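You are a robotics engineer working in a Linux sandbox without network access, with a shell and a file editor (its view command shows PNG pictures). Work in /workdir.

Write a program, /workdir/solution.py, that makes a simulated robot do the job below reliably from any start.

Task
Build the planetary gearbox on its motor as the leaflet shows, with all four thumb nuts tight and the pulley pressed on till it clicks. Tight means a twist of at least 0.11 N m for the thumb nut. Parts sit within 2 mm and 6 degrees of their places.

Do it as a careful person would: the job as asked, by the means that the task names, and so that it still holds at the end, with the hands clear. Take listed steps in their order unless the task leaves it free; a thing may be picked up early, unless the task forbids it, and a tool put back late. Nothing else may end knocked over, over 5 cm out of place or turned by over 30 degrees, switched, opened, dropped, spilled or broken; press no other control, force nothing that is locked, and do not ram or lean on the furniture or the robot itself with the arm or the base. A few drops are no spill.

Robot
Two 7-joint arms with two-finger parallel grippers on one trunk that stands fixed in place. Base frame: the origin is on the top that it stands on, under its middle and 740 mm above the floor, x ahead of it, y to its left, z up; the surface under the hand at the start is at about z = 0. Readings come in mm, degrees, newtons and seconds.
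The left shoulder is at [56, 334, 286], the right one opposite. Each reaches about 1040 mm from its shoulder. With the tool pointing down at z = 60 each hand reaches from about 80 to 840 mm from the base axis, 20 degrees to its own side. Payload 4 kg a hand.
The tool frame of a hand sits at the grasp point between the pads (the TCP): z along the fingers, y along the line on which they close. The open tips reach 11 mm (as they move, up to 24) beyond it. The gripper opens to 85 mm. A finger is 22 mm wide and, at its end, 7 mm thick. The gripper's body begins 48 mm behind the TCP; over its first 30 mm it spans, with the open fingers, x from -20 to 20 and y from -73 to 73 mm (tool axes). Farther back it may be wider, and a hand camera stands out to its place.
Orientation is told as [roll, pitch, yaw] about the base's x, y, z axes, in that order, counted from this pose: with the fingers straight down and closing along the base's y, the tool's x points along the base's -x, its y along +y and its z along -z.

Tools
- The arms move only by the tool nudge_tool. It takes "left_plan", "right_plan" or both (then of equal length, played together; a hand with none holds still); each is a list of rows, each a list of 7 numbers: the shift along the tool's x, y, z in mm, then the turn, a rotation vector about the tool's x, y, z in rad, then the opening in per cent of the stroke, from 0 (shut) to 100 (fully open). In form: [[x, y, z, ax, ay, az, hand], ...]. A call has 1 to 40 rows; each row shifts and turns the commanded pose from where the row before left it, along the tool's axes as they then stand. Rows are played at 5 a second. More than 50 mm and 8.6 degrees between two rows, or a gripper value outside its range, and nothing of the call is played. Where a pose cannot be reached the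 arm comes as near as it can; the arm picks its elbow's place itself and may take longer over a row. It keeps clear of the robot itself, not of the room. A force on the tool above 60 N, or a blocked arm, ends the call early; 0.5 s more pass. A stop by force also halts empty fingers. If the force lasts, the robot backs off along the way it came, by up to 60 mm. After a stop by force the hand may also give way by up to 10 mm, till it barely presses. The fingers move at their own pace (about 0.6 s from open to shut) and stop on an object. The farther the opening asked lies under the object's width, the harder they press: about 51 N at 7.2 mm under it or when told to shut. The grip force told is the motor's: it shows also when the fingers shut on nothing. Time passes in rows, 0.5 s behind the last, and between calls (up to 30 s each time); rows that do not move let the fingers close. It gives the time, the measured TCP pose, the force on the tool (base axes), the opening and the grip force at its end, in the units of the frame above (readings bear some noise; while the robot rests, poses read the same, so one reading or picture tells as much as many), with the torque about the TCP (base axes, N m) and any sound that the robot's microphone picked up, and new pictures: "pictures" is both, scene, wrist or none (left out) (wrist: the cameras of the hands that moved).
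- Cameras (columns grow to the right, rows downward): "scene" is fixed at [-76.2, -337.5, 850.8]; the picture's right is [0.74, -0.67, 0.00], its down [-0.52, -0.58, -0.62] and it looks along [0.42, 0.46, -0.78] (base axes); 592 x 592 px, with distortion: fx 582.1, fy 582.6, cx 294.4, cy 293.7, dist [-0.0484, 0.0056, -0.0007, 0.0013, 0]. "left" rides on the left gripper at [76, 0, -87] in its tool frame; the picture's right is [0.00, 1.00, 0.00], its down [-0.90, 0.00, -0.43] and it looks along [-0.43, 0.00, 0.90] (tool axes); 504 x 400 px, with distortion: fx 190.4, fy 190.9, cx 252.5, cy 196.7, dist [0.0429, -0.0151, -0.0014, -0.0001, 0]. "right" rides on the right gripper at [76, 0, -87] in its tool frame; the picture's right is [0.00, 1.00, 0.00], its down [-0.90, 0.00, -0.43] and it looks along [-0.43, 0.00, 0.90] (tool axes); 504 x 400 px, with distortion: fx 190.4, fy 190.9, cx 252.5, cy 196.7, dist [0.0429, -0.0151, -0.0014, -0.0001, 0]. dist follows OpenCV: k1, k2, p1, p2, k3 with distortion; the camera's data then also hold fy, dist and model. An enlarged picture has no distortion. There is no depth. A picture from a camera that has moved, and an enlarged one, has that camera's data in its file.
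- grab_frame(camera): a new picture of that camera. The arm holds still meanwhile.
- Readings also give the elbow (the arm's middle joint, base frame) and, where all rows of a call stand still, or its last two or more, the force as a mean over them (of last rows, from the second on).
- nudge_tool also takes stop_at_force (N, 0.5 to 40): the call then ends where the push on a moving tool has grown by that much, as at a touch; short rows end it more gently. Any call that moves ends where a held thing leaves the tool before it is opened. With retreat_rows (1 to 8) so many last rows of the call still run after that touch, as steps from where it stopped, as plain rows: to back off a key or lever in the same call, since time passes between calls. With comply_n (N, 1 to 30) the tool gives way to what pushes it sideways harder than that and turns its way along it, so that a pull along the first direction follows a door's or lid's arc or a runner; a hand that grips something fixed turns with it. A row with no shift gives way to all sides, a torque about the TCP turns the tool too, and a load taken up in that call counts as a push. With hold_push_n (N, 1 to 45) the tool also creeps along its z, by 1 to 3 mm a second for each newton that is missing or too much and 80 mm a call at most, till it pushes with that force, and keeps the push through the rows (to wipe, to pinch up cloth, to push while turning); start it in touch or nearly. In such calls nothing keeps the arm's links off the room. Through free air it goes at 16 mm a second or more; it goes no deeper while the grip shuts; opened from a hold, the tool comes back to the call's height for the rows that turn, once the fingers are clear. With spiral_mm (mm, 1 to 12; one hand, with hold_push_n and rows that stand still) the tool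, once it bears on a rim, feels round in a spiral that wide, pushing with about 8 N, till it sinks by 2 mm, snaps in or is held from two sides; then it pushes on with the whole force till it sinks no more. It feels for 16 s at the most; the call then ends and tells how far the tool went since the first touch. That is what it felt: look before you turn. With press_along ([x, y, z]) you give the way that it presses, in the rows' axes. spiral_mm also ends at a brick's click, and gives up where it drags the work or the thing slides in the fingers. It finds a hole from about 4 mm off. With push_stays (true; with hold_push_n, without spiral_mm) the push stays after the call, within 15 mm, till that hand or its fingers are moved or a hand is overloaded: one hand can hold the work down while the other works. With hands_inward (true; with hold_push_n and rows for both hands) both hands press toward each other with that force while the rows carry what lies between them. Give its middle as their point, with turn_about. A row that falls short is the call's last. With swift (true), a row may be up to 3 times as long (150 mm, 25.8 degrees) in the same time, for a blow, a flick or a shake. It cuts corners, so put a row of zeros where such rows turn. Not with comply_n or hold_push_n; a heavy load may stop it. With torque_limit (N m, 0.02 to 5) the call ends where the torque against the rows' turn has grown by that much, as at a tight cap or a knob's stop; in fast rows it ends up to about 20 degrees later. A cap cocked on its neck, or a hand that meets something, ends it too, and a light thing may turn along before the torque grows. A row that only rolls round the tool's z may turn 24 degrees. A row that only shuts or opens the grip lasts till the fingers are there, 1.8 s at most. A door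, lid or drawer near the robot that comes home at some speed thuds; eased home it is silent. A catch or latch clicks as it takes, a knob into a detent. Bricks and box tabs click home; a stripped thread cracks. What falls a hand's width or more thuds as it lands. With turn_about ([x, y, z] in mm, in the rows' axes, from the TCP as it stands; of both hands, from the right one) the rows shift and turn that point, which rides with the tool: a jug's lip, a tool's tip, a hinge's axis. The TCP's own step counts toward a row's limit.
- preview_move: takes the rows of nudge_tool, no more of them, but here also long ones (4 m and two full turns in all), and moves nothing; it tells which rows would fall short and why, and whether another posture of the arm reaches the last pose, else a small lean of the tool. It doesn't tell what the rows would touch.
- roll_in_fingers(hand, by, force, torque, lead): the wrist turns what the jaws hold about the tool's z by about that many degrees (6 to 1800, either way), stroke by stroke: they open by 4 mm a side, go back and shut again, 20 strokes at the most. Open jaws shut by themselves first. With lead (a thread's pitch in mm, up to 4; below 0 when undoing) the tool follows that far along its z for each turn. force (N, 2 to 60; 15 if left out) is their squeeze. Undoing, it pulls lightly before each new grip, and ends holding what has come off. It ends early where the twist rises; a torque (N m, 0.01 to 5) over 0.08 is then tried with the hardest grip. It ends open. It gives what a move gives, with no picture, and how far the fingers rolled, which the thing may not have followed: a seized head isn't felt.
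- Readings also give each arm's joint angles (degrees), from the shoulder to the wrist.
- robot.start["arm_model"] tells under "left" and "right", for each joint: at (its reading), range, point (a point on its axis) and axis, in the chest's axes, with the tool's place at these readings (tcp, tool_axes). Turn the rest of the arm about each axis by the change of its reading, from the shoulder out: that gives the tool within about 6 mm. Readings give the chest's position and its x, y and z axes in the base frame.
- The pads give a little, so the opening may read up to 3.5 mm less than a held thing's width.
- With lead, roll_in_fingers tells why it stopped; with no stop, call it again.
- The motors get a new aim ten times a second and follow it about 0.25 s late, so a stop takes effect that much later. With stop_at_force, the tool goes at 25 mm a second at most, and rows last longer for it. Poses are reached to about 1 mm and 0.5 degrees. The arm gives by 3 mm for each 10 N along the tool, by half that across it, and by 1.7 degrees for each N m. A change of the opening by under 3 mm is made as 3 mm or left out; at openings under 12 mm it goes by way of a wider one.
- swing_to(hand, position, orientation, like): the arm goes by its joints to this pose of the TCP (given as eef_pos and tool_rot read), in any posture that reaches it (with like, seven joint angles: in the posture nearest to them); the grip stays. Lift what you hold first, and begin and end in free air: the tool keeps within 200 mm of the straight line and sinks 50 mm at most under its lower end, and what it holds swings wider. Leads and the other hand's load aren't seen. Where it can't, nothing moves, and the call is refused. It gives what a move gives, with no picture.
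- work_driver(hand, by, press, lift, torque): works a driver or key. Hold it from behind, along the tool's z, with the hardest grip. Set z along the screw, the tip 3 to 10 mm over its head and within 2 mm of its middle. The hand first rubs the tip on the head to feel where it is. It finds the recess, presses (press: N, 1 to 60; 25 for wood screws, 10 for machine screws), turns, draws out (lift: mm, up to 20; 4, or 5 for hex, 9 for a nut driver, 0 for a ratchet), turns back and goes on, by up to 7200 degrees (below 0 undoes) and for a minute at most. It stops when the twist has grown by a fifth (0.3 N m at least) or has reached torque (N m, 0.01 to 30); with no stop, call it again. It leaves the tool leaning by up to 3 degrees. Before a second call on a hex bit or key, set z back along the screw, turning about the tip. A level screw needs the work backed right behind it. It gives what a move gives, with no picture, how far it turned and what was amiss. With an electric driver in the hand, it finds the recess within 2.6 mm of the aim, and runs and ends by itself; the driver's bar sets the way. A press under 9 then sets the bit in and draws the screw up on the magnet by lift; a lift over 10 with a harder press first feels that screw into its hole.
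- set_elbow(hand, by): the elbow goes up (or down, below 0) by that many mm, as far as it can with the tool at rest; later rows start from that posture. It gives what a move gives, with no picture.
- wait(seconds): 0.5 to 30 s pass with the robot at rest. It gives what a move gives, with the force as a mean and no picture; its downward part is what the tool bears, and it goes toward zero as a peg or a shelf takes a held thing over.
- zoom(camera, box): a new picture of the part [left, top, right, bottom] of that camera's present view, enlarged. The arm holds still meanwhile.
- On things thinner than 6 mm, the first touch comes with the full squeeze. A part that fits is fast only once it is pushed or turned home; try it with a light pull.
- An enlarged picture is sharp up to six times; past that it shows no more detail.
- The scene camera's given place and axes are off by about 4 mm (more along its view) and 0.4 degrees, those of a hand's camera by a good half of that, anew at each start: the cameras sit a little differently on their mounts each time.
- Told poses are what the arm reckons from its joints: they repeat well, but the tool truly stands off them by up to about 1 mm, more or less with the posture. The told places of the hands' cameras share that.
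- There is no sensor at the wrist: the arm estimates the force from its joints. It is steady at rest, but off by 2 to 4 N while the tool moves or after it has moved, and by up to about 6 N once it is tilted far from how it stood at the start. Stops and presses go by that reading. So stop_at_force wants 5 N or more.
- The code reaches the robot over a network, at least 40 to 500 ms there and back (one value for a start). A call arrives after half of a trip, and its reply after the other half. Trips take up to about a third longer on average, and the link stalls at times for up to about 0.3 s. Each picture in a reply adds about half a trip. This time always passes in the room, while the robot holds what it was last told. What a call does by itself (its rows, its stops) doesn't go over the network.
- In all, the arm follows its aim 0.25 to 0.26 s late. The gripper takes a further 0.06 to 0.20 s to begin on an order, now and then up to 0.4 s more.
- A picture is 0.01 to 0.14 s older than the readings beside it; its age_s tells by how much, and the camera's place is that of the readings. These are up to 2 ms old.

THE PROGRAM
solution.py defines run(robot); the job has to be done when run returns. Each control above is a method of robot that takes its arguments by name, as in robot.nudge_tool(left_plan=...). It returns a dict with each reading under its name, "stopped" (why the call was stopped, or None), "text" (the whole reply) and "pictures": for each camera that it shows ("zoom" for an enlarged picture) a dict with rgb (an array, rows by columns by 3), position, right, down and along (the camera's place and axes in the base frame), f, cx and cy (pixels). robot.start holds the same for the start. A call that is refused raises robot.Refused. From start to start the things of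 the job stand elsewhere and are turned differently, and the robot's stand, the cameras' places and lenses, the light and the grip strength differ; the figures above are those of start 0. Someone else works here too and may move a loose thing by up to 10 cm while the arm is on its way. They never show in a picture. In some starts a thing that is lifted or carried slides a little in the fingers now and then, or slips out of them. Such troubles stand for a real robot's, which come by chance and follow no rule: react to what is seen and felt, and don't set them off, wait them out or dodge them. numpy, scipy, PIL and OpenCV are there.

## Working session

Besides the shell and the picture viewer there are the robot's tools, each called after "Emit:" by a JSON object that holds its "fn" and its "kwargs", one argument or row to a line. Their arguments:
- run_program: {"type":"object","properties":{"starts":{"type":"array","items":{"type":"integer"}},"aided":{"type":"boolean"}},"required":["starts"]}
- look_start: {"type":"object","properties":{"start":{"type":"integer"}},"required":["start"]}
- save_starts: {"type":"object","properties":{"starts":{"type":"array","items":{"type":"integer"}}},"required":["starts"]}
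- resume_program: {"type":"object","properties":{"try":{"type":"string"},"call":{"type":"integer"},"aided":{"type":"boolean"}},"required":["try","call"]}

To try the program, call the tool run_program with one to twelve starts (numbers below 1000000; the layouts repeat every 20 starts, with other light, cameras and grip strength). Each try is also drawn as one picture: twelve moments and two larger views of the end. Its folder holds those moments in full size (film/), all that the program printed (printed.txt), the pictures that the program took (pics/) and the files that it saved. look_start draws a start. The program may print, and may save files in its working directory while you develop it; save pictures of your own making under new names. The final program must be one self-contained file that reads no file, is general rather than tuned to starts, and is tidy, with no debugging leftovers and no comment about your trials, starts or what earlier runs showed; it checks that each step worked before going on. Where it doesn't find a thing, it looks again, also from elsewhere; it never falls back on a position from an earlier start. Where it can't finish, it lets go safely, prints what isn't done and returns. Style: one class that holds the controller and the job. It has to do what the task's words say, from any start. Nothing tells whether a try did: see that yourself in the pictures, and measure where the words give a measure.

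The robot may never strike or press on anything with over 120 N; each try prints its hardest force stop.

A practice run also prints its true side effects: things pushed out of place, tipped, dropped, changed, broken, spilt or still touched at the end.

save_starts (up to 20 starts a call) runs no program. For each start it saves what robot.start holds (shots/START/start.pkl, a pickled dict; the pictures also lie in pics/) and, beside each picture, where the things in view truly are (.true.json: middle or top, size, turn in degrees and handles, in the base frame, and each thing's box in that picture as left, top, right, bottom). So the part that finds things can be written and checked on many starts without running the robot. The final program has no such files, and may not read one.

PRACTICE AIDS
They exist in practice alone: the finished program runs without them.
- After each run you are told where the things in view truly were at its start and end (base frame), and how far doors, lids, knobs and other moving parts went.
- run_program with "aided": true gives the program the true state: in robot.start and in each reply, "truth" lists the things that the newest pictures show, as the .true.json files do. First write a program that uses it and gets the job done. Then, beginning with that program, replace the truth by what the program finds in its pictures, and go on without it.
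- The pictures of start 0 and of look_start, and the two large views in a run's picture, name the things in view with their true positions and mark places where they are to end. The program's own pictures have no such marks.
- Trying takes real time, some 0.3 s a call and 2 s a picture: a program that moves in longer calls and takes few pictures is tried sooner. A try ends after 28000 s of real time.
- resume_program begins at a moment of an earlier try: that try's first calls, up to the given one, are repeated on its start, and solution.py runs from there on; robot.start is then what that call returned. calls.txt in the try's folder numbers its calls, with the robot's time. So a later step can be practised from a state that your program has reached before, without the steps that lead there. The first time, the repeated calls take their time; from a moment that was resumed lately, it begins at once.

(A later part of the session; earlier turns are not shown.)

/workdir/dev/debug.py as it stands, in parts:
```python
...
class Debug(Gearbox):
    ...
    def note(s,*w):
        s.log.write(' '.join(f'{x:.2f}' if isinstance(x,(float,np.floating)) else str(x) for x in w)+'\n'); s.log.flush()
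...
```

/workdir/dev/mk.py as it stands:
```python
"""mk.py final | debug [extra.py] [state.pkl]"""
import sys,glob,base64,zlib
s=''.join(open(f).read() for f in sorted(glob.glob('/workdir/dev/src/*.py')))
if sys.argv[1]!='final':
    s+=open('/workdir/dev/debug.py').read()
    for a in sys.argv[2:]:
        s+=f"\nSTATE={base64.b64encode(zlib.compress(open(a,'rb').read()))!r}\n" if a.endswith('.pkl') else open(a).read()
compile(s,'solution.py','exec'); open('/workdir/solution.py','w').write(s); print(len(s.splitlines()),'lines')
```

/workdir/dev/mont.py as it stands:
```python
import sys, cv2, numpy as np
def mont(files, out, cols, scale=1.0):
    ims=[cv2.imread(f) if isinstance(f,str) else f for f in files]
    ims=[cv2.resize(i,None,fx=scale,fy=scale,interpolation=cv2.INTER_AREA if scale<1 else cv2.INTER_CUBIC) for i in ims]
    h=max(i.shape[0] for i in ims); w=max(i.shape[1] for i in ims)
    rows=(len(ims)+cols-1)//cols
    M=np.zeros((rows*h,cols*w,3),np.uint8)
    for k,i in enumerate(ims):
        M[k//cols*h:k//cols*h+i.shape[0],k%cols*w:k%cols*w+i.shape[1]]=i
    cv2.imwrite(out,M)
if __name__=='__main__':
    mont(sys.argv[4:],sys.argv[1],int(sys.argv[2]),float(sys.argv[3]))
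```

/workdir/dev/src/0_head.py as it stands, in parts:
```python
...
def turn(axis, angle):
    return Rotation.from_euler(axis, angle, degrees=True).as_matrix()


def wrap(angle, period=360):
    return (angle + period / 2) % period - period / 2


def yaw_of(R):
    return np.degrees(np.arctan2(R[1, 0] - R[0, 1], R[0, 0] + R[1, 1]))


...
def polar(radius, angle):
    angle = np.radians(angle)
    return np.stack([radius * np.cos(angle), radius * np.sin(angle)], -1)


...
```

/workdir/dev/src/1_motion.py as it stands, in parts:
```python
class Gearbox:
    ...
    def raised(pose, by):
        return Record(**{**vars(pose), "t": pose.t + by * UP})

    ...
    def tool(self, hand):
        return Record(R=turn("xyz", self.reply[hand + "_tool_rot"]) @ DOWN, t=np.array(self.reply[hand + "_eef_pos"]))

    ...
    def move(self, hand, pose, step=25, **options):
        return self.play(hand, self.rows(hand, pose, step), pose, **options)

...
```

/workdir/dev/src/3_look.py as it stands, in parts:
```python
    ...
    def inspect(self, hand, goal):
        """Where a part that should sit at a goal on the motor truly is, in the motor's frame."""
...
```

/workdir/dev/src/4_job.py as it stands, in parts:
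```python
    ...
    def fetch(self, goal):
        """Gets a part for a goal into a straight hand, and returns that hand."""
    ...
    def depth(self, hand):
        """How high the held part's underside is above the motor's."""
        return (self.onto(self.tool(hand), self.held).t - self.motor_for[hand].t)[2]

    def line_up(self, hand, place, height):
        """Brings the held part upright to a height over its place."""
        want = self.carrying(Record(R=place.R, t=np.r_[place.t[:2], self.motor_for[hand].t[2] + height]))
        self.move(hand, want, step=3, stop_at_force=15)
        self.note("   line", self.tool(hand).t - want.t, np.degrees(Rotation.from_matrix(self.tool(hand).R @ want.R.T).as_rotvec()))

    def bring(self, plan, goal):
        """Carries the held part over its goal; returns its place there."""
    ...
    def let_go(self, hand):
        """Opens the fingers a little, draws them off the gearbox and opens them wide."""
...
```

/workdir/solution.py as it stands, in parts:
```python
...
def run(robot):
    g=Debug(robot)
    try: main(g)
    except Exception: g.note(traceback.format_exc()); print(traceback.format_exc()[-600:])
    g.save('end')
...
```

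```bash
cd /workdir/runs; sed -i 's/print(traceback.format_exc()\[-600:\])/print(traceback.format_exc().splitlines()[-1])/' ../dev/debug.py; f(){ grep -v '^      #' 016_start$1/log.txt | grep -v '^  File\|^    [a-z~ ]*[~^]\|^   line\|^check\|^      true [a-z]* \[' | tac | awk '/== state/{n++} {print} n==2{exit}' | tac | cut -c1-200; }; for s in 0 6 7; do echo "--- $s"; f $s | head -24; done
```

```text
--- 0
== state 38 sun
plan sun [309.33 228.21   0.  ] namespace(hand='right', turned=np.int64(10), tilt=0, offset=0, direct=True, cost=np.float64(0.3975312933403684))
take sun off [-0.05  0.67  0.05]
grip 11.10 38.80
hold sun moved [-0.4   0.15  0.01] tilt 0.06 spin 1.52 0.58 | free [-0.51 -0.05  0.75] 0.35 0.60
      true in hand [-0.06 -0.14 -0.11] tilt 0 yaw 7.21 w 11.10
seat cost 1.14 heading 48.73
hold sun moved [ 0.5  -0.02  0.  ] tilt 0.02 spin -0.57 0.59 | free [-0.57 -0.01  0.78] 0.30 0.55
      true in hand [ 0.07 -0.32 -0.52] tilt 0 yaw 7.68 w 11.10
   lower (0, 0, 0) 70.07 [1.4, -1.2, -1.0] stopped
   lower (0.7, 0, 0) 70.77 [0.5, -0.2, -0.7] stopped
   lower (-0.7, 0, 0) 71.97 [0.1, -0.2, -0.8] stopped
   lower (0, 0.6, 0) 65.17 [1.3, 0.4, 0.6] stopped
   lower (0, -0.6, 0) 64.87 [1.6, 2.3, 0.4] stopped
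   lower (1.4, 0, 0) 64.87 [2.2, 0.0, -0.4] stopped
   lower (-1.4, 0, 0) 58.87 [2.0, 0.1, 3.7] None
Traceback (most recent call last):
RuntimeError: no insertion

--- 6
== state 82 ring
plan ring [ 261.63 -107.62   -0.05] namespace(hand='right', turned=np.int64(0), tilt=0, offset=0, direct=True, cost=np.float64(0.7817610962097872))
plan ring [264.85 -45.34  -0.11] namespace(hand='right', turned=np.int64(0), tilt=0, offset=0, direct=True, cost=np.float64(0.019796709037757064))
take ring off [-0.03 -0.04  0.21]
grip 60.00 37.70
hold ring moved [-0.04 -0.58  0.21] tilt 0.38 spin 0.07 0.55 | free [-0.2  -0.01  0.25] 0.27 0.54
      true in hand [-0.15  1.14 -0.23] tilt 0 yaw 0.23 w 60.00
seat cost 0.09 heading 0.04
hold ring moved [-0.38  0.07 -0.23] tilt 0.27 spin 0.01 0.58 | free [ 0.16  0.01 -0.22] 0.23 0.59
      true in hand [-0.3  -0.   -0.59] tilt 0 yaw 0.03 w 60.00
   lower (0, 0, 0) 52.74 [-1.6, -0.3, 10.3] None
   lower (0.7, 0, 0) 52.94 [-1.9, -0.1, 6.9] None
   lower (-0.7, 0, 0) 52.84 [0.9, -0.2, 3.8] None
   lower (0, 0, 1) 52.94 [-0.1, 1.4, 4.4] None
   lower (0, 0, -1) 53.04 [-0.9, 0.6, 5.6] None
   lower (0, 0.6, 0) 52.64 [-0.4, 1.3, 7.1] None
   lower (0, -0.6, 0) 52.64 [-1.3, -0.2, 7.3] None
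   lower (0, 0, 2) 52.64 [-1.6, 1.1, 3.6] None
   lower (0, 0, -2) 52.84 [-1.3, -0.8, 4.3] None
   lower (1.4, 0, 0) 52.74 [-5.4, 1.8, 6.4] None
   lower (-1.4, 0, 0) 52.64 [2.1, 3.3, 7.4] None
   lower (0, 0, 3) 52.94 [-1.6, 1.7, 7.9] None
Traceback (most recent call last):
--- 7
== state 171 planet
plan planet [297.66  41.98  -0.01] namespace(hand='left', turned=np.float64(297.5), tilt=0, offset=-2, direct=True, cost=np.float64(0.026827101629696246))
take planet off [-0.31  0.38  0.44]
grip 12.70 34.00
hold planet moved [-0.35  0.09  0.03] tilt 0.03 spin 0.14 0.68 | free [-0.22  0.03  0.29] 0.15 0.68
      true in hand [ 0.67 -0.06 -0.03] tilt 0 yaw -0.30 w 12.70
seat cost 3.10 heading 297.65
hold planet moved [-0.19 -0.22  0.03] tilt 0.18 spin 0.02 0.66 | free [-0.44  0.05  0.56] 0.52 0.68
      true in hand [ 1.37 -0.5   0.03] tilt 0 yaw -0.12 w 12.70
   lower (0, 0, 0) 72.90 [-0.2, 0.5, 1.5] stopped
   lower (0.7, 0, 0) 72.79 [0.4, 0.4, 1.4] stopped
   lower (-0.7, 0, 0) 72.70 [1.2, -0.2, 1.3] stopped
   lower (0, 0, 1) 72.50 [1.6, 1.2, 2.4] stopped
   lower (0, 0, -1) 72.49 [1.6, 2.1, 1.8] stopped
   lower (0, 0.6, 0) 72.61 [1.7, 1.3, 1.5] stopped
   lower (0, -0.6, 0) 72.21 [0.7, 0.5, 2.3] stopped
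   lower (0, 0, 2) 72.29 [1.1, 1.6, 0.5] stopped
   lower (0, 0, -2) 72.40 [-0.3, 0.8, 2.6] stopped
   lower (1.4, 0, 0) 72.40 [0.6, 3.1, 0.2] stopped
   lower (-1.4, 0, 0) 72.39 [0.5, 1.6, 1.7] stopped
   lower (0, 0, 3) 71.80 [2.5, 0.4, 0.7] stopped
Traceback (most recent call last):
```

```bash
cd /workdir/runs; for s in 2 3 5 8; do echo "--- $s"; awk '/== state .* bearing/{p=1} p' 016_start$s/log.txt | grep 'hold\|true in\|lower' | cut -c1-150 | head -12; done; echo; awk '/== state .* cover/{p=1} p' 016_start4/log.txt | cut -c1-240 | head -30
```

```text
--- 2
hold bearing moved [0.41 0.33 0.12] tilt 0.16 spin -0.00 0.71 | free [-0.67  0.    0.92] 0.40 0.72
      true in hand [ 0.54 -0.47 -0.33] tilt 0 yaw 0.00 w 24.00
hold bearing moved [-0.22 -0.04  0.1 ] tilt 0.11 spin 0.00 0.70 | free [-0.42  0.01  0.6 ] 0.24 0.72
      true in hand [ 1.04  0.15 -0.24] tilt 0 yaw 0.00 w 24.00
   lower (0, 0, 0) 104.06 [-0.9, -1.2, -0.7] stopped
   lower (0.7, 0, 0) 104.06 [0.1, 0.0, -0.9] stopped
   lower (-0.7, 0, 0) 103.86 [0.9, -1.6, -0.8] stopped
   lower (0, 0.6, 0) 103.76 [0.0, -1.2, -1.9] stopped
   lower (0, -0.6, 0) 103.66 [0.6, 0.7, 0.3] stopped
   lower (1.4, 0, 0) 103.46 [-1.3, 0.5, -0.1] stopped
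   lower (-1.4, 0, 0) 103.46 [1.0, -0.7, -0.7] stopped
--- 3
hold bearing moved [ 0.3  -0.31  0.17] tilt 0.23 spin -0.00 0.77 | free [-0.87  0.09  1.18] 0.83 0.81
      true in hand [ 0.55  0.2  -0.18] tilt 0 yaw 0.00 w 24.00
hold bearing moved [-0.04  0.25  0.14] tilt 0.35 spin -0.00 0.74 | free [-0.68  0.05  0.93] 0.48 0.76
      true in hand [ 0.21 -0.23 -0.02] tilt 0 yaw -0.40 w 24.00
   lower (0, 0, 0) 104.34 [-1.2, -0.9, 1.7] stopped
   lower (0.7, 0, 0) 104.24 [-0.4, -0.2, 0.5] stopped
   lower (-0.7, 0, 0) 104.14 [-0.5, -0.7, 1.3] stopped
   lower (0, 0.6, 0) 102.24 [0.3, 0.1, 1.3] stopped
   lower (0, -0.6, 0) 101.74 [0.6, -0.8, 1.2] stopped
   lower (1.4, 0, 0) 101.74 [-0.3, 0.6, 1.8] stopped
   lower (-1.4, 0, 0) 101.34 [0.5, 0.5, 0.8] stopped
--- 5
hold bearing moved [ 0.18 -0.11  0.15] tilt 0.24 spin 0.00 0.74 | free [-0.84 -0.01  1.16] 0.63 0.79
      true in hand [-0.21  0.03  0.25] tilt 0 yaw -0.00 w 24.00
hold bearing moved [-0.29 -0.05  0.  ] tilt 0.13 spin -0.00 0.70 | free [-0.11 -0.02  0.12] 0.43 0.72
      true in hand [ 0.76  0.11 -0.56] tilt 0 yaw 0.20 w 24.00
   lower (0, 0, 0) 103.06 [-1.6, -3.1, 0.2] stopped
   lower (0.7, 0, 0) 102.56 [-2.0, -3.0, 1.5] stopped
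   lower (-0.7, 0, 0) 102.76 [-0.4, -3.2, 1.7] stopped
   lower (0, 0.6, 0) 102.56 [0.5, -1.9, 2.5] stopped
   lower (0, -0.6, 0) 102.46 [0.4, -0.6, 1.2] stopped
   lower (1.4, 0, 0) 102.36 [-0.3, -1.9, 0.0] stopped
   lower (-1.4, 0, 0) 102.56 [0.0, -0.9, -0.1] stopped
--- 8
hold bearing moved [0.24 0.28 0.11] tilt 0.15 spin 0.00 0.73 | free [-0.42  0.05  0.58] 0.57 0.77
      true in hand [ 0.22 -0.24 -0.63] tilt 0 yaw -0.00 w 24.00
hold bearing moved [-0.15 -0.04  0.07] tilt 0.10 spin -0.00 0.72 | free [-0.37  0.03  0.51] 0.56 0.73
      true in hand [-0.   -0.01  0.09] tilt 0 yaw 0.00 w 24.00
   lower (0, 0, 0) 104.21 [-0.3, -1.8, 1.3] stopped
   lower (0.7, 0, 0) 104.41 [0.1, -0.8, 1.1] stopped
   lower (-0.7, 0, 0) 104.21 [1.6, -1.0, 0.8] stopped
   lower (0, 0.6, 0) 104.21 [0.1, -0.6, 0.8] stopped
   lower (0, -0.6, 0) 104.31 [1.1, 1.2, -0.5] stopped
   lower (1.4, 0, 0) 104.41 [0.0, -0.9, 0.0] stopped
   lower (-1.4, 0, 0) 104.21 [0.5, -0.1, 0.4] stopped

== state 260 cover
plan cover [342.05 -58.58  -0.13] namespace(hand='left', turned=np.int64(270), tilt=0, offset=0, direct=True, cost=np.float64(0.016520348445545695))
      #261 t455 nudge l [270.3, 59.7, 190.8] [0.4, 0.1, 135.4] F[0.5, 0.3, 0.2] w70.0/0 J[51, 13, -1, 115, 0, 51, -7]   
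      #262 t458 swing l [341.8, -58.8, 189.2] [-0.2, -0.1, 169.3] F[-1.4, 0.1, 1.1] w70.0/0 J[54, 30, 0, 90, 0, 61, -43]   
      #263 t459 nudge l [341.7, -58.6, 190.3] [-0.2, 0.0, 169.2] F[-1.6, 0.2, 1.1] w70.0/0 J[54, 29, 0, 90, 0, 61, -43]   
check cover [341.95 -61.78  -0.2 ] 79.11 0.73 1.00 spill 0.21
      true cover [342.0, -62.0, 12.0] yaw -11.00 tilt 0 [0.0, 23.0]
      #265 t461 nudge l [341.4, -61.8, 62.5] [-0.2, -0.1, 169.2] F[0.5, -0.6, 1.9] w70.0/0 J[54, 40, 0, 97, 0, 42, -44]   
check cover [341.53 -62.01  -0.21] 79.13 0.84 1.00 spill 0.38
      true cover [342.0, -62.0, 12.0] yaw -11.00 tilt 0 [0.0, 23.0]
      #267 t463 nudge l [341.2, -61.3, 52.6] [-0.2, -0.1, 169.2] F[0.9, -0.5, 1.5] w70.0/0 J[54, 42, 0, 98, 0, 41, -44]   
      #268 t465 nudge l [341.3, -61.9, 25.4] [-0.2, -0.1, 169.2] F[-0.2, -0.9, 1.6] w70.0/0 J[54, 44, 0, 99, 0, 37, -44] {'stop_at_force': 10}  
take cover off [-0.25 -0.06  0.3 ]
      #269 t466 nudge l [341.3, -61.8, 25.3] [-0.1, -0.1, 169.2] F[-0.2, -1.0, 1.5] w60.0/37 J[54, 44, 0, 99, 0, 37, -44]   
grip 60.00 36.80
      #270 t468 nudge l [341.6, -62.0, 45.9] [-0.1, -0.1, 169.2] F[0.3, -0.8, 0.4] w60.0/36 J[54, 42, 0, 98, 0, 40, -44]   
hold cover moved [-0.34  0.43  0.14] tilt 0.20 spin 0.14 0.86 | free [-0.04  0.    0.07] 0.20 0.86
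      true in hand [ 1.49 -0.65 -0.17] tilt 0 yaw -0.27 w 60.00
seat cost 0.11 heading 0.05
      #272 t470 nudge l [341.5, -61.5, 160.4] [0.0, 0.1, 169.2] F[-0.4, -0.5, 0.7] w52.8/0 J[54, 32, 0, 92, 0, 56, -44]  stopped in row 5 (left hand): the held thing left the tool; the commanded pose is now the measured one 
      #273 t472 swing l [270.0, 60.6, 189.6] [-0.1, -0.4, -179.9] F[1.0, -0.8, 1.4] w52.8/0 J[53, 13, 2, 115, -1, 52, -51]   
      #274 t472 nudge l [269.3, 60.2, 170.7] [-0.1, -0.4, -179.9] F[0.7, -0.2, 1.8] w52.8/0 J[53, 15, 1, 117, -1, 48, -51]   
      #275 t474 nudge l [269.8, 60.1, 139.9] [-0.1, -0.4, -179.9] F[0.7, -0.2, 1.3] w52.8/0 J[53, 19, 1, 120, -1, 42, -51] {'stop_at_force': 12}  
hold cover moved [ 3.5   2.5  -0.07] tilt 0.41 spin -0.05 0.13 | free [ 0.06  0.07 -0.38] 0.83 0.14
      true in hand [ 70.41 114.54 113.18] tilt 0 yaw -34.11 w 52.80
Traceback (most recent call last):
  File "solution.py", line 1192, in run
    try: main(g)
         ~~~~^^^
  File "solution.py", line 1195, in main
```

```bash
cd /workdir/runs; for s in 0 2 3 4 5 6 7 8; do echo "--- $s"; grep '^cal' 016_start$s/log.txt | cut -c1-110; grep -v '^      #' 016_start$s/log.txt | awk '/== state/{printf "\n%s:", $4} /^   lower/{printf " %s%s", $5, ($NF=="stopped"?"s":"")} /^inspect/{printf " | %s", substr($0,index($0,"["))} /^plan/{printf "(p)"}' | cut -c1-150 | grep -v 'bearing\|^end' | paste -sd';' | sed 's/;/\n   /g'; done
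```

```text
--- 0
cal left [1.95 0.98 0.24] [-0.1  -0.05 -0.06] motor [319.68  60.17  -0.01] -0.09 res [[-0.01, 0.09, -0.09, 0.6
cal right [ 0.82  0.95 -1.2 ] [ 0.04 -0.15 -0.13] motor [321.05  60.45   0.02] 0.02 res [[-0.12, -0.04, 0.18, 

   sun:(p) 70.07s 70.77s 71.97s 65.17s 64.87s 64.87s 58.87
--- 2
cal left [-0.56  1.11  1.6 ] [-0.02 -0.16 -0.08] motor [319.73  10.55   0.01] 0.09 res [[0.21, 0.0, -0.02, 0.6
cal right [-1.55 -0.3  -2.09] [-0.16  0.04 -0.01] motor [320.83  11.14  -0.01] 0.22 res [[-0.05, 0.14, -0.17, 

   sun:(p) 56.16 | [-0.09  0.18  0.27] 0.70 -1.82 0.67
   carrier:(p) 50.19 | [-0.25  0.16  0.09] 0.13 0.33 0.78
   ring:(p) 50.00 | [0.27 0.02 0.23] 0.37 -0.04 0.59
   planet:(p) 56.19 | [0.14 0.04 1.47] 0.72 13.57 0.69
   planet:(p) 56.04 | [-0.13 -0.35 -0.61] 0.41 166.69 0.59
   planet:(p)(p) 55.93 | [-0.26 -0.23  1.02] 0.59 -44.29 0.68
   plate:(p) 73.05 | [-0.01 -0.57 -0.26] 0.13 0.24 0.81
   cover:(p) 67.07 | [-0.43  0.18 -0.36] 0.74 0.04 0.72
--- 3
cal left [ 0.29 -0.24  3.66] [ 0.05 -0.14 -0.06] motor [320.04 -89.59   0.03] 0.02 res [[0.04, 0.01, 0.01, 0.5
cal right [-3.11  0.34 -5.14] [-0.2  -0.03  0.01] motor [319.93 -89.85  -0.05] 0.06 res [[-0.05, -0.05, 0.05, 

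   sun:(p)(p) 69.93s 71.33s 64.42s 56.93 | [ 0.24 -0.31  0.92] 0.96 -1.28 0.68
   carrier:(p) 50.04 | [-0.18 -0.22 -0.52] 0.31 0.23 0.72
   ring:(p)(p) 49.99 | [0.42 0.2  0.12] 0.33 0.16 0.52
   planet:(p) 56.08 | [0.13 0.32 0.65] 0.49 21.54 0.61
   planet:(p) 56.25 | [ 0.55  0.17 -0.58] 0.56 172.89 0.61
   planet:(p) 55.88 | [-0.21 -0.31  1.07] 0.74 -37.68 0.61
   plate:(p) 73.02 | [ 0.06  0.16 -0.06] 0.14 0.87 0.76
   cover:(p) 66.75 | [-0.06  0.07 -0.7 ] 0.24 0.26 0.75
--- 4
cal left [ 1.14  0.74 -0.99] [ 0.18  0.01 -0.05] motor [269.67  59.86   0.01] 0.12 res [[0.15, 0.11, -0.07, 0.
cal right [-0.65  0.45 -1.09] [-0.04 -0.02 -0.07] motor [269.62  60.24  -0.03] 0.06 res [[-0.19, 0.09, -0.08, 

   sun:(p)(p) 69.82s 62.82s 61.22s 59.92s 59.02 59.02 56.92 | [-0.08 -0.05  0.55] 0.56 -0.57 0.70
   carrier:(p) 50.12 | [ 0.17 -0.26 -0.01] 0.05 -0.17 0.79
   ring:(p)(p) 49.95 | [ 0.04  0.11 -0.29] 0.45 0.16 0.55
   planet:(p) 55.79 | [ 0.04 -0.34  0.39] 0.62 23.34 0.74
   planet:(p) 56.05 | [-0.18  0.08 -0.15] 0.94 173.19 0.74
   planet:(p)(p) 56.11 | [ 0.43 -0.05  1.69] 0.11 -37.46 0.71
   plate:(p) 72.80 | [-0.43  0.15 -0.08] 0.13 0.03 0.84
   cover:(p)
--- 5
cal left [-0.05  0.47  2.64] [0.02 0.15 0.05] motor [320.14  11.15   0.02] 0.04 res [[0.13, 0.04, -0.02, 0.71]
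cal right [ 2.44  0.31 -2.31] [0.13 0.05 0.01] motor [319.98  10.11  -0.02] 0.40 res [[-0.01, -0.1, 0.02, 0.65

   sun:(p) 56.27 | [ 0.09 -0.15  0.9 ] 0.99 -1.43 0.73
   carrier:(p) 50.04 | [-0.04  0.08  0.08] 0.10 0.40 0.81
   ring:(p)(p) 50.01 | [-0.29  0.21  0.19] 0.44 0.11 0.53
   planet:(p) 64.51s 65.42s 55.92 | [-0.07  0.1   1.73] 0.25 -0.77 0.69
   planet:(p) 55.99 | [0.39 0.49 1.36] 0.31 149.96 0.68
   planet:(p) 55.88 | [ 0.46 -0.06  0.6 ] 0.68 -60.20 0.68
   plate:(p) 73.32 | [ 0.52 -0.04  0.46] 0.07 1.80 0.82
   cover:(p) 67.10 | [ 0.1  -0.16 -0.25] 0.48 -0.09 0.73
--- 6
cal left [0.86 0.78 0.37] [ 0.24 -0.06 -0.03] motor [ 320.29 -189.75   -0.  ] 0.02 res [[0.19, 0.03, -0.13, 0.
cal right [-2.03  0.4  -3.67] [-0.08  0.28  0.15] motor [ 320.68 -189.88   -0.03] 0.00 res [[0.07, 0.03, 0.25,

   sun:(p) 56.03 | [-0.05  0.26  0.48] 0.51 -0.16 0.72
   carrier:(p) 50.32 | [ 0.25 -0.05  0.01] 0.18 0.22 0.78
   ring:(p)(p) 52.74 52.94 52.84 52.94 53.04 52.64 52.64 52.64 52.84 52.74 52.64 52.94
--- 7
cal left [ 0.53 -2.27  2.49] [0.09 0.15 0.05] motor [319.53 -40.11   0.03] 0.02 res [[-0.06, 0.01, 0.17, 0.6],
cal right [-0.78  1.09  2.38] [0.06 0.19 0.06] motor [319.9  -39.84   0.02] 0.09 res [[-0.07, -0.05, 0.09, 0.5

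   sun:(p) 70.34s 71.84s 55.94 | [-0.01 -0.14  0.6 ] 0.61 -0.05 0.69
   carrier:(p) 50.07 | [0.25 0.27 0.45] 0.12 -0.00 0.80
   ring:(p)(p)(p) 49.83 | [-0.   -0.01  0.21] 0.44 0.11 0.59
   planet:(p) 75.83s 76.94s 71.76s 71.74s 71.73s 71.54s 71.64s 71.55s 55.83 | [ 0.34 -0.4   1.63] 0.51 -2.26 0.71
   planet:(p) 72.90s 72.79s 72.70s 72.50s 72.49s 72.61s 72.21s 72.29s 72.40s 72.40s 72.39s 71.80s
--- 8
cal left [1.   1.53 0.08] [-0.1   0.05  0.01] motor [320.49 110.61  -0.01] 0.05 res [[-0.02, 0.07, 0.0, 0.67],
cal right [-1.2   1.57  0.72] [0.02 0.07 0.05] motor [320.31 110.2   -0.02] 0.04 res [[-0.16, 0.15, 0.06, 0.61

   sun:(p)(p) 56.22 | [-0.02  0.14  0.55] 0.82 0.09 0.73
   carrier:(p) 50.02 | [0.39 0.09 0.05] 0.21 -0.02 0.81
   ring:(p)(p) 49.92 | [-0.14 -0.33  0.03] 0.22 -0.12 0.56
   planet:(p) 55.73 | [ 0.19 -0.    0.92] 0.46 15.40 0.70
   planet:(p) 56.12 | [ 0.24  0.   -0.17] 0.48 165.54 0.71
   planet:(p) 56.22 | [ 0.18 -0.68  0.42] 0.76 -44.86 0.68
   plate:(p)(p) 72.89 | [-0.08 -0.57  0.1 ] 0.02 0.27 0.81
   cover:(p)(p) 66.98 | [-0.07  0.19 -0.24] 0.63 -0.05 0.71
```

```bash
cd /workdir/runs; awk '/== state 171/{p=1} p' 016_start7/log.txt | sed -n '18,32p' | cut -c1-200; echo; awk '/== state 38/{p=1} p' 016_start0/log.txt | sed -n '22,42p' | cut -c1-170;  ls 016_start7/v1[5-9]*.jpg; python ../dev/mont.py ../dev/m.png 2 1.3 $(ls 016_start7/v1[5-9]*.jpg | tail -7 | sed -n '2p;3p;7p') $(ls 016_start0/v0*.jpg | tail -1)
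```

```text
      true in hand [ 0.67 -0.06 -0.03] tilt 0 yaw -0.30 w 12.70
seat cost 3.10 heading 297.65
      #183 t338 nudge l [296.5, 39.3, 190.7] [0.0, 0.0, 123.8] F[0.8, -0.7, -0.5] w12.7/35 J[49, 17, -3, 110, 1, 53, 4]   
      #184 t339 swing l [312.8, -28.1, 189.0] [0.1, 0.0, 117.6] F[0.0, 1.3, 0.4] w12.7/34 J[53, 24, -2, 98, 1, 57, 7]   
      #185 t340 nudge l [312.6, -27.8, 152.9] [0.1, 0.0, 117.6] F[0.9, -0.6, 1.6] w12.7/34 J[53, 27, -2, 102, 1, 51, 7]   
      #186 t342 nudge l [312.8, -27.9, 122.4] [0.1, 0.0, 117.6] F[1.5, 0.1, 1.9] w12.7/34 J[53, 30, -2, 104, 1, 46, 7] {'stop_at_force': 12}  
hold planet moved [-0.19 -0.22  0.03] tilt 0.18 spin 0.02 0.66 | free [-0.44  0.05  0.56] 0.52 0.68
      true in hand [ 1.37 -0.5   0.03] tilt 0 yaw -0.12 w 12.70
      #188 t344 nudge l [313.2, -28.3, 114.2] [0.1, 0.0, 117.6] F[1.0, 0.6, 1.3] w12.7/34 J[53, 31, -2, 104, 1, 45, 7] {'stop_at_force': 15}  
   line [ 0.5  -0.21 -0.7 ] [-0.03  0.18 -0.03]
      #189 t346 nudge l [312.7, -28.1, 108.8] [0.1, 0.0, 117.6] F[-0.2, 0.5, 1.5] w12.7/34 J[53, 32, -2, 104, 1, 44, 7] {'stop_at_force': 11} stopped in row 6 (left hand): the force on the tool change
   lower (0, 0, 0) 72.90 [-0.2, 0.5, 1.5] stopped
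      #190 t347 nudge l [312.8, -28.6, 111.0] [-0.2, 0.3, 117.6] F[-0.1, 0.5, -0.1] w12.7/34 J[53, 31, -2, 104, 2, 44, 6] {'stop_at_force': 15}  
   line [-0.23  0.11 -0.3 ] [-0.15 -0.22 -0.03]
      #191 t348 nudge l [313.0, -28.6, 108.7] [-0.2, 0.2, 117.6] F[0.4, 0.4, 1.4] w12.7/34 J[53, 32, -2, 105, 2, 44, 6] {'stop_at_force': 11} stopped in row 5 (left hand): the force on the tool change

      #52 t124 nudge r [320.5, 61.0, 146.1] [0.0, 0.0, -131.5] F[0.7, -1.1, -0.1] w11.1/39 J[56, 31, 0, 96, 0, 53, -8]   
      #53 t126 nudge r [320.9, 60.7, 116.3] [0.1, 0.0, -131.4] F[0.8, -1.3, -0.4] w11.1/38 J[56, 34, 0, 98, 0, 48, -8] {'stop_at_force': 12}  
hold sun moved [ 0.5  -0.02  0.  ] tilt 0.02 spin -0.57 0.59 | free [-0.57 -0.01  0.78] 0.30 0.55
      true in hand [ 0.07 -0.32 -0.52] tilt 0 yaw 7.68 w 11.10
      #55 t127 nudge r [320.4, 59.8, 108.9] [0.0, 0.0, -130.9] F[0.5, -1.2, -0.9] w11.1/39 J[56, 35, 0, 98, 0, 47, -7] {'stop_at_force': 15}  
   line [-0.36 -0.6   0.17] [ 0.05  0.08 -0.2 ]
      #56 t129 nudge r [320.7, 60.2, 105.4] [0.0, 0.0, -130.9] F[1.4, -1.2, -1.0] w11.1/39 J[56, 35, 0, 98, 0, 47, -7] {'stop_at_force': 11} stopped in row 5 (right hand)
   lower (0, 0, 0) 70.07 [1.4, -1.2, -1.0] stopped
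      #57 t130 nudge r [321.4, 60.9, 107.8] [0.0, 0.0, -130.4] F[0.6, -0.2, -1.5] w11.1/38 J[56, 35, 0, 98, 0, 47, -7] {'stop_at_force': 15}  
   line [ 0.19 -0.03 -0.1 ] [0.05 0.08 0.3 ]
      #58 t131 nudge r [321.8, 61.5, 106.1] [0.0, 0.0, -130.4] F[0.5, -0.2, -0.7] w11.1/38 J[56, 35, 0, 98, 0, 47, -7] {'stop_at_force': 11} stopped in row 5 (right hand)
   lower (0.7, 0, 0) 70.77 [0.5, -0.2, -0.7] stopped
      #59 t132 nudge r [319.8, 59.2, 108.3] [0.0, -0.1, -131.0] F[-0.4, -1.7, -1.8] w11.1/39 J[56, 35, 0, 98, 0, 47, -7] {'stop_at_force': 15}  
   line [-0.5  -0.67 -0.3 ] [-0.03  0.15 -0.3 ]
      #60 t134 nudge r [320.1, 59.6, 107.3] [0.0, 0.0, -130.9] F[0.1, -0.2, -0.8] w11.1/38 J[56, 35, 0, 98, 0, 47, -7] {'stop_at_force': 11} stopped in row 4 (right hand)
   lower (-0.7, 0, 0) 71.97 [0.1, -0.2, -0.8] stopped
      #61 t135 nudge r [320.7, 59.9, 109.8] [0.6, 0.0, -130.4] F[0.2, -0.8, -0.8] w11.1/38 J[56, 35, 0, 98, 1, 47, -8] {'stop_at_force': 15}  
   line [-0.51 -0.11  0.  ] [-0.34 -0.37  0.3 ]
      #62 t137 nudge r [321.1, 60.9, 100.5] [0.5, 0.3, -130.5] F[1.3, 0.4, 0.6] w11.1/39 J[56, 35, 0, 99, 1, 46, -8] {'stop_at_force': 11} stopped in row 8 (right hand): 
   lower (0, 0.6, 0) 65.17 [1.3, 0.4, 0.6] stopped
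      #63 t138 nudge r [321.4, 60.6, 102.4] [0.0, 0.2, -131.0] F[2.0, 2.8, -1.9] w11.1/39 J[56, 35, 0, 99, 0, 46, -8] {'stop_at_force': 15}  
016_start7/v171.jpg
016_start7/v175.jpg
016_start7/v177.jpg
016_start7/v182.jpg
016_start7/v187.jpg
```

View /workdir/dev/m.png

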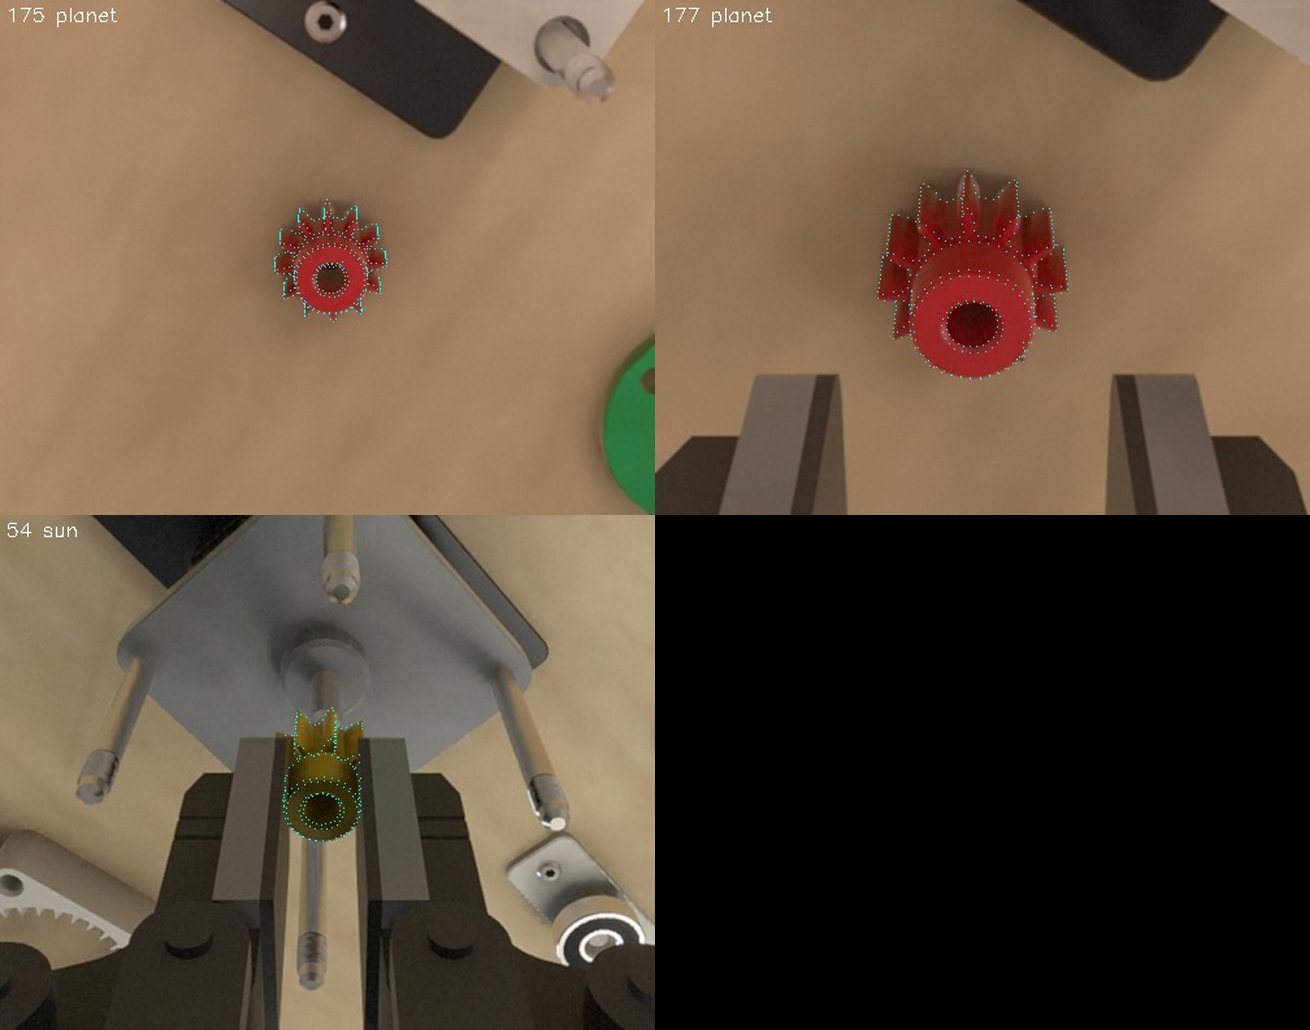

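```bash
cd /workdir/runs; for s in 3 4 5 6 7 8; do grep -v '^      #' 016_start$s/log.txt | grep -A1 '^check' | grep -v '^--' | paste - - | awk '{gsub(/[\[\],]/," "); if ($7<0.25 || $8<0.3) print '$s', $0}' | cut -c1-170; done; cd ../dev; cat > x1.py <<'EOF'
def main(g):
    goal=Record(kind='sun',R=np.eye(3),t=np.r_[0,0,56.])
    plan=g.fetch(goal); h=plan.hand; place=g.bring(plan,goal); g.line_up(h,place,73.4)
    for i in range(14):
        g.move(h,g.raised(g.aim[h],-2),step=1)
        g.note('push',g.depth(h),g.reply[h+'_contact_force'],g.tool(h).t,g.reply[h+'_tool_rot'],g.reply[h+'_wrist_torque'])
        if g.reply[h+'_contact_force'][2]>30: break
    g.let_go(h); p=g.inspect(h,goal); g.note(p.t,p.score)
EOF
python mk.py debug x1.py /workdir/runs/016_start0/state_38.pkl
```

```text
6 check ring   265.95 -104.84   -0.05  1.03 0.07 0.12 spill 0.00	      true ring  264.0  -46.0  9.0  yaw 96.00 tilt 0  0.0  17.0 
7 check ring  226.24 168.58  -0.05  166.89 0.11 0.12 spill 0.00	      true ring  219.0  222.0  9.0  yaw -108.00 tilt 0  0.0  17.0 
8 check plate  260.27 218.08  -0.01  42.22 0.11 0.00 spill 0.00	      true plate  313.0  235.0  17.0  yaw 153.00 tilt 0  0.0  33.0 
1205 lines
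```

Emit:
{"fn": "resume_program", "kwargs": {
  "try": "016_start0",
  "call": 38,
  "aided": true
}}

```text
start 0: the program ran to its end; ended at 147 s after 35 calls; force stops 0; side effects: none; picture: runs/017_start0/film.png
truly, at the start (base frame, mm): sun gear middle [308.0, 227.0, 9.0], turned -111.0 degrees; planet carrier middle [219.0, 263.0, 14.0], turned 12.0 degrees; ring gear middle [185.0, 27.0, 9.0], turned -80.0 degrees; planet gear middle [299.0, 356.0, 9.0], turned 60.0 degrees; planet gear middle [157.0, 220.0, 9.0], turned -6.0 degrees; planet gear middle [140.0, 106.0, 9.0], turned 160.0 degrees; output plate middle [384.0, 122.0, 17.0], turned 25.0 degrees; gearbox cover middle [448.0, 14.0, 12.0], turned -66.0 degrees; output bearing middle [310.0, -65.0, 15.0], turned -90.0 degrees; thumb nut middle [363.0, -43.0, 7.0], turned 51.0 degrees; thumb nut middle [442.0, -112.0, 7.0], turned 33.0 degrees; thumb nut middle [144.0, -154.0, 7.0], turned 62.0 degrees; thumb nut middle [291.0, -254.0, 7.0], turned -21.0 degrees; belt pulley middle [337.0, -160.0, 9.0], turned -161.0 degrees; leaflet middle [616.0, 22.0, 133.0], turned -90.0 degrees
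truly, at the end (base frame, mm): sun gear middle [320.0, 60.0, 65.0], turned -83.0 degrees; planet carrier middle [219.0, 263.0, 14.0], turned 12.0 degrees; ring gear middle [185.0, 27.0, 9.0], turned -80.0 degrees; planet gear middle [299.0, 356.0, 9.0], turned 60.0 degrees; planet gear middle [157.0, 220.0, 9.0], turned -6.0 degrees; planet gear middle [140.0, 106.0, 9.0], turned 160.0 degrees; output plate middle [384.0, 122.0, 17.0], turned 25.0 degrees; gearbox cover middle [448.0, 14.0, 12.0], turned -66.0 degrees; output bearing middle [310.0, -65.0, 15.0], turned -90.0 degrees; thumb nut middle [363.0, -43.0, 7.0], turned 51.0 degrees; thumb nut middle [442.0, -112.0, 7.0], turned 33.0 degrees; thumb nut middle [144.0, -154.0, 7.0], turned 62.0 degrees; belt pulley middle [337.0, -160.0, 9.0], turned -161.0 degrees; leaflet middle [616.0, 22.0, 133.0], turned -90.0 degrees
```

```bash
cd /workdir/runs; grep '^push\|^hold\|true' 017_start0/log.txt | cut -c1-170; echo; for s in 3 4 8; do grep -v '^      #' 016_start$s/log.txt | grep '^plan' | cut -c1-150 | sed 's/namespace//; s/np\.[a-z0-9]*//g' | grep -A1 'direct=False'; done | head -20
```

```text
      true sun [308.0, 227.0, 9.0] yaw -111.00 tilt 0 [0.0, 17.0]
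      true sun [308.0, 227.0, 9.0] yaw -111.00 tilt 0 [0.0, 17.0]
hold sun moved [-0.89  0.29  0.02] tilt 0.09 spin 0.52 0.60 | free [-0.64 -0.04  1.03] 0.48 0.58
      true in hand [-0.37  0.62  0.29] tilt 0 yaw 8.78 w 11.10
hold sun moved [-0.01 -0.04  0.01] tilt 0.10 spin 0.80 0.58 | free [-0.49 -0.04  0.76] 0.35 0.59
      true in hand [-0.11 -0.49 -0.33] tilt 0 yaw 7.98 w 11.10
push 71.06 [0.1, -2.1, -0.1] [321.7  61.3 106.7] [0.0, 0.1, -131.4] [0.29, 0.01, -0.04]
push 70.76 [-0.8, -2.5, 3.8] [321.6  61.2 106.4] [0.0, 0.1, -131.4] [0.15, 0.0, -0.05]
push 70.66 [-1.1, -3.0, 6.2] [321.6  61.1 106.3] [0.0, 0.1, -131.4] [0.13, 0.03, -0.05]
push 70.56 [-1.7, -4.0, 9.9] [321.5  61.  106.2] [0.0, 0.1, -131.4] [0.09, 0.05, -0.06]
push 69.66 [-1.5, -4.0, 11.4] [322.   61.4 105.3] [0.0, 0.1, -131.3] [0.03, 0.08, -0.03]
push 64.05 [-1.1, -2.4, 6.2] [321.6  60.9  99.7] [0.0, 0.2, -131.4] [0.01, 0.0, -0.06]
push 63.95 [-1.9, -3.6, 10.0] [321.6  60.9  99.6] [0.0, 0.3, -131.4] [0.0, 0.0, -0.07]
push 63.75 [-2.2, -4.2, 11.9] [321.5  60.8  99.4] [0.0, 0.3, -131.4] [-0.01, 0.01, -0.07]
push 62.25 [-3.0, -4.5, 12.3] [321.4  61.   97.9] [0.0, 0.2, -131.4] [-0.06, -0.01, -0.02]
push 55.66 [-2.1, -4.0, 6.8] [321.2  60.7  91.3] [0.0, 0.1, -131.3] [0.01, 0.16, 0.03]
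push 55.66 [-2.4, -4.6, 9.1] [321.2  60.7  91.3] [0.0, 0.1, -131.3] [0.01, 0.16, 0.03]
push 55.56 [-3.0, -5.6, 13.0] [321.2  60.7  91.2] [0.0, 0.1, -131.3] [-0.03, 0.18, 0.03]
push 55.46 [-3.6, -6.6, 16.6] [321.2  60.7  91.1] [0.0, 0.1, -131.3] [-0.05, 0.21, 0.03]
push 55.26 [-4.5, -8.0, 20.4] [321.3  60.8  90.9] [0.0, 0.1, -131.3] [-0.09, 0.2, 0.05]
      true sun [320.0, 60.0, 65.0] yaw -83.00 tilt 0 [56.0, 73.0]

plan sun [ 220.39 -227.33   -0.  ] (hand='right', turned=(0), tilt=-21, offset=0, direct=False, cost=(6.538255844323505))
plan sun [219.74 -29.9   -0.  ] (hand='right', turned=(15), tilt=0, offset=0, direct=True, cost=(0.003933753978847976))
--
plan ring [276.53 286.56  -0.03] (hand='left', turned=(0), tilt=-14, offset=0, direct=False, cost=(6.198073084185844))
plan ring [340.27 254.99   0.  ] (hand='left', turned=(0), tilt=0, offset=0, direct=True, cost=(0.1428336489962238))
plan sun [143.31 291.13  -0.  ] (hand='left', turned=(300), tilt=-35, offset=0, direct=False, cost=(8.598505550948005))
plan sun [384.97 329.55   0.  ] (hand='left', turned=(305), tilt=0, offset=0, direct=True, cost=(2.7861223229336588e-06))
--
plan ring [308.23 253.72  -0.25] (hand='left', turned=(0), tilt=-7, offset=0, direct=False, cost=(6.093231500693404))
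plan ring [355.45 329.81  -0.  ] (hand='left', turned=(0), tilt=0, offset=0, direct=True, cost=(0.08406748753537918))
--
plan planet [232.33 299.68   0.  ] (hand='left', turned=(330), tilt=-21, offset=0, direct=False, cost=(7.2025594561450905))
plan planet [354.91 300.15  -0.  ] (hand='left', turned=(337.5), tilt=0, offset=2, direct=True, cost=(0.1275276611521253)
plan sun [160.56 230.02   0.  ] (hand='left', turned=(285), tilt=-28, offset=0, direct=False, cost=(7.711491855980492))
plan sun [220.38  44.75   0.  ] (hand='left', turned=(330), tilt=0, offset=0, direct=True, cost=(0.0042784421334999745))
--
plan ring [206.91 348.16  -0.14] (hand='left', turned=(270), tilt=-28, offset=0, direct=False, cost=(7.225961640880193))
plan ring [399.62 240.06  -0.  ] (hand='left', turned=(0), tilt=0, offset=0, direct=True, cost=(0.001510884877813145))
--
plan plate [265.3  216.9   -0.01] (hand='left', turned=(345), tilt=-7, offset=0, direct=False, cost=(5.949954065781068))
```

```bash
cd /workdir/dev; grep 'ring teeth' /workdir/runs/016_start*/log.txt | cut -c15-; cat > x1.py <<'EOF'
def main(g):
    carrier=g.built[1]; phase=PHASE-yaw_of(g.motor_for['left'].R)
    for k in (1,2):
        angle = yaw_of(carrier.R) + 120 * k
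        goal=Record(kind='planet',R=turn('z',angle + ((phase - angle) * 33 + 180) / 12),t=np.r_[carrier.t[:2] + polar(15.75, angle),56.])
        g.note('tooth to sun',wrap(yaw_of(goal.R)-angle-180,30))
        plan=g.fetch(goal); h=plan.hand; place=g.bring(plan,goal); g.line_up(h,place,79)
        for i in range(20):
            g.move(h,g.raised(g.aim[h],-2.5),step=1.25)
            g.note('push',g.depth(h),g.reply[h+'_contact_force'],g.tool(h).t,g.reply[h+'_tool_rot'],g.reply[h+'_wrist_torque'])
            if g.reply[h+'_contact_force'][2]>30 or g.depth(h)<57: break
        g.let_go(h); p=g.inspect(h,goal); g.note(p.t,p.score); g.built.append(p)
EOF
echo "PHASE=$(grep 'ring teeth' /workdir/runs/016_start7/log.txt | awk '{print $3}')" >> x1.py
python mk.py debug x1.py /workdir/runs/016_start7/state_171.pkl
```

```text
016_start2/log.txt:ring teeth 0.16 0.10
016_start3/log.txt:ring teeth 2.87 0.10
016_start4/log.txt:ring teeth 2.98 0.10
016_start5/log.txt:ring teeth -5.27 0.10
016_start7/log.txt:ring teeth -5.39 0.11
016_start8/log.txt:ring teeth -0.03 0.10
1210 lines
```

Emit:
{"fn": "resume_program", "kwargs": {
  "try": "016_start7",
  "call": 171,
  "aided": true
}}

```text
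start 7: the program ran to its end; ended at 413 s after 66 calls; force stops 0; side effects: none; picture: runs/018_start7/film.png
truly, at the start (base frame, mm): sun gear middle [483.0, -19.0, 9.0], turned 169.0 degrees; planet carrier middle [409.0, 47.0, 14.0], turned 142.0 degrees; ring gear middle [231.0, 168.0, 9.0], turned -101.0 degrees; planet gear middle [187.0, -149.0, 9.0], turned -61.0 degrees; planet gear middle [296.0, 40.0, 9.0], turned 66.0 degrees; planet gear middle [476.0, 161.0, 9.0], turned -4.0 degrees; output plate middle [215.0, 28.0, 17.0], turned 145.0 degrees; gearbox cover middle [160.0, -274.0, 12.0], turned 116.0 degrees; output bearing middle [310.0, -165.0, 15.0], turned -90.0 degrees; thumb nut middle [245.0, -146.0, 7.0], turned -101.0 degrees; thumb nut middle [245.0, -63.0, 7.0], turned 134.0 degrees; thumb nut middle [356.0, -218.0, 7.0], turned -3.0 degrees; thumb nut middle [455.0, -111.0, 7.0], turned 142.0 degrees; belt pulley middle [369.0, -346.0, 9.0], turned -119.0 degrees; leaflet middle [616.0, -1.0, 133.0], turned -90.0 degrees
truly, at the end (base frame, mm): sun gear middle [320.0, -40.0, 65.0], turned 172.0 degrees; planet carrier middle [320.0, -40.0, 64.0], turned 152.0 degrees; ring gear middle [320.0, -40.0, 59.0], turned 90.0 degrees; planet gear middle [312.0, -54.0, 65.0], turned -146.0 degrees; planet gear middle [312.0, -26.0, 65.0], turned 91.0 degrees; planet gear middle [336.0, -39.0, 65.0], turned 47.0 degrees; output plate middle [215.0, 28.0, 17.0], turned 145.0 degrees; gearbox cover middle [160.0, -274.0, 12.0], turned 116.0 degrees; output bearing middle [310.0, -165.0, 15.0], turned -90.0 degrees; thumb nut middle [245.0, -146.0, 7.0], turned -101.0 degrees; thumb nut middle [245.0, -63.0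, 7.0], turned 134.0 degrees; thumb nut middle [356.0, -218.0, 7.0], turned -3.0 degrees; thumb nut middle [455.0, -111.0, 7.0], turned 142.0 degrees; belt pulley middle [369.0, -346.0, 9.0], turned -119.0 degrees; leaflet middle [616.0, -1.0, 133.0], turned -90.0 degrees
```

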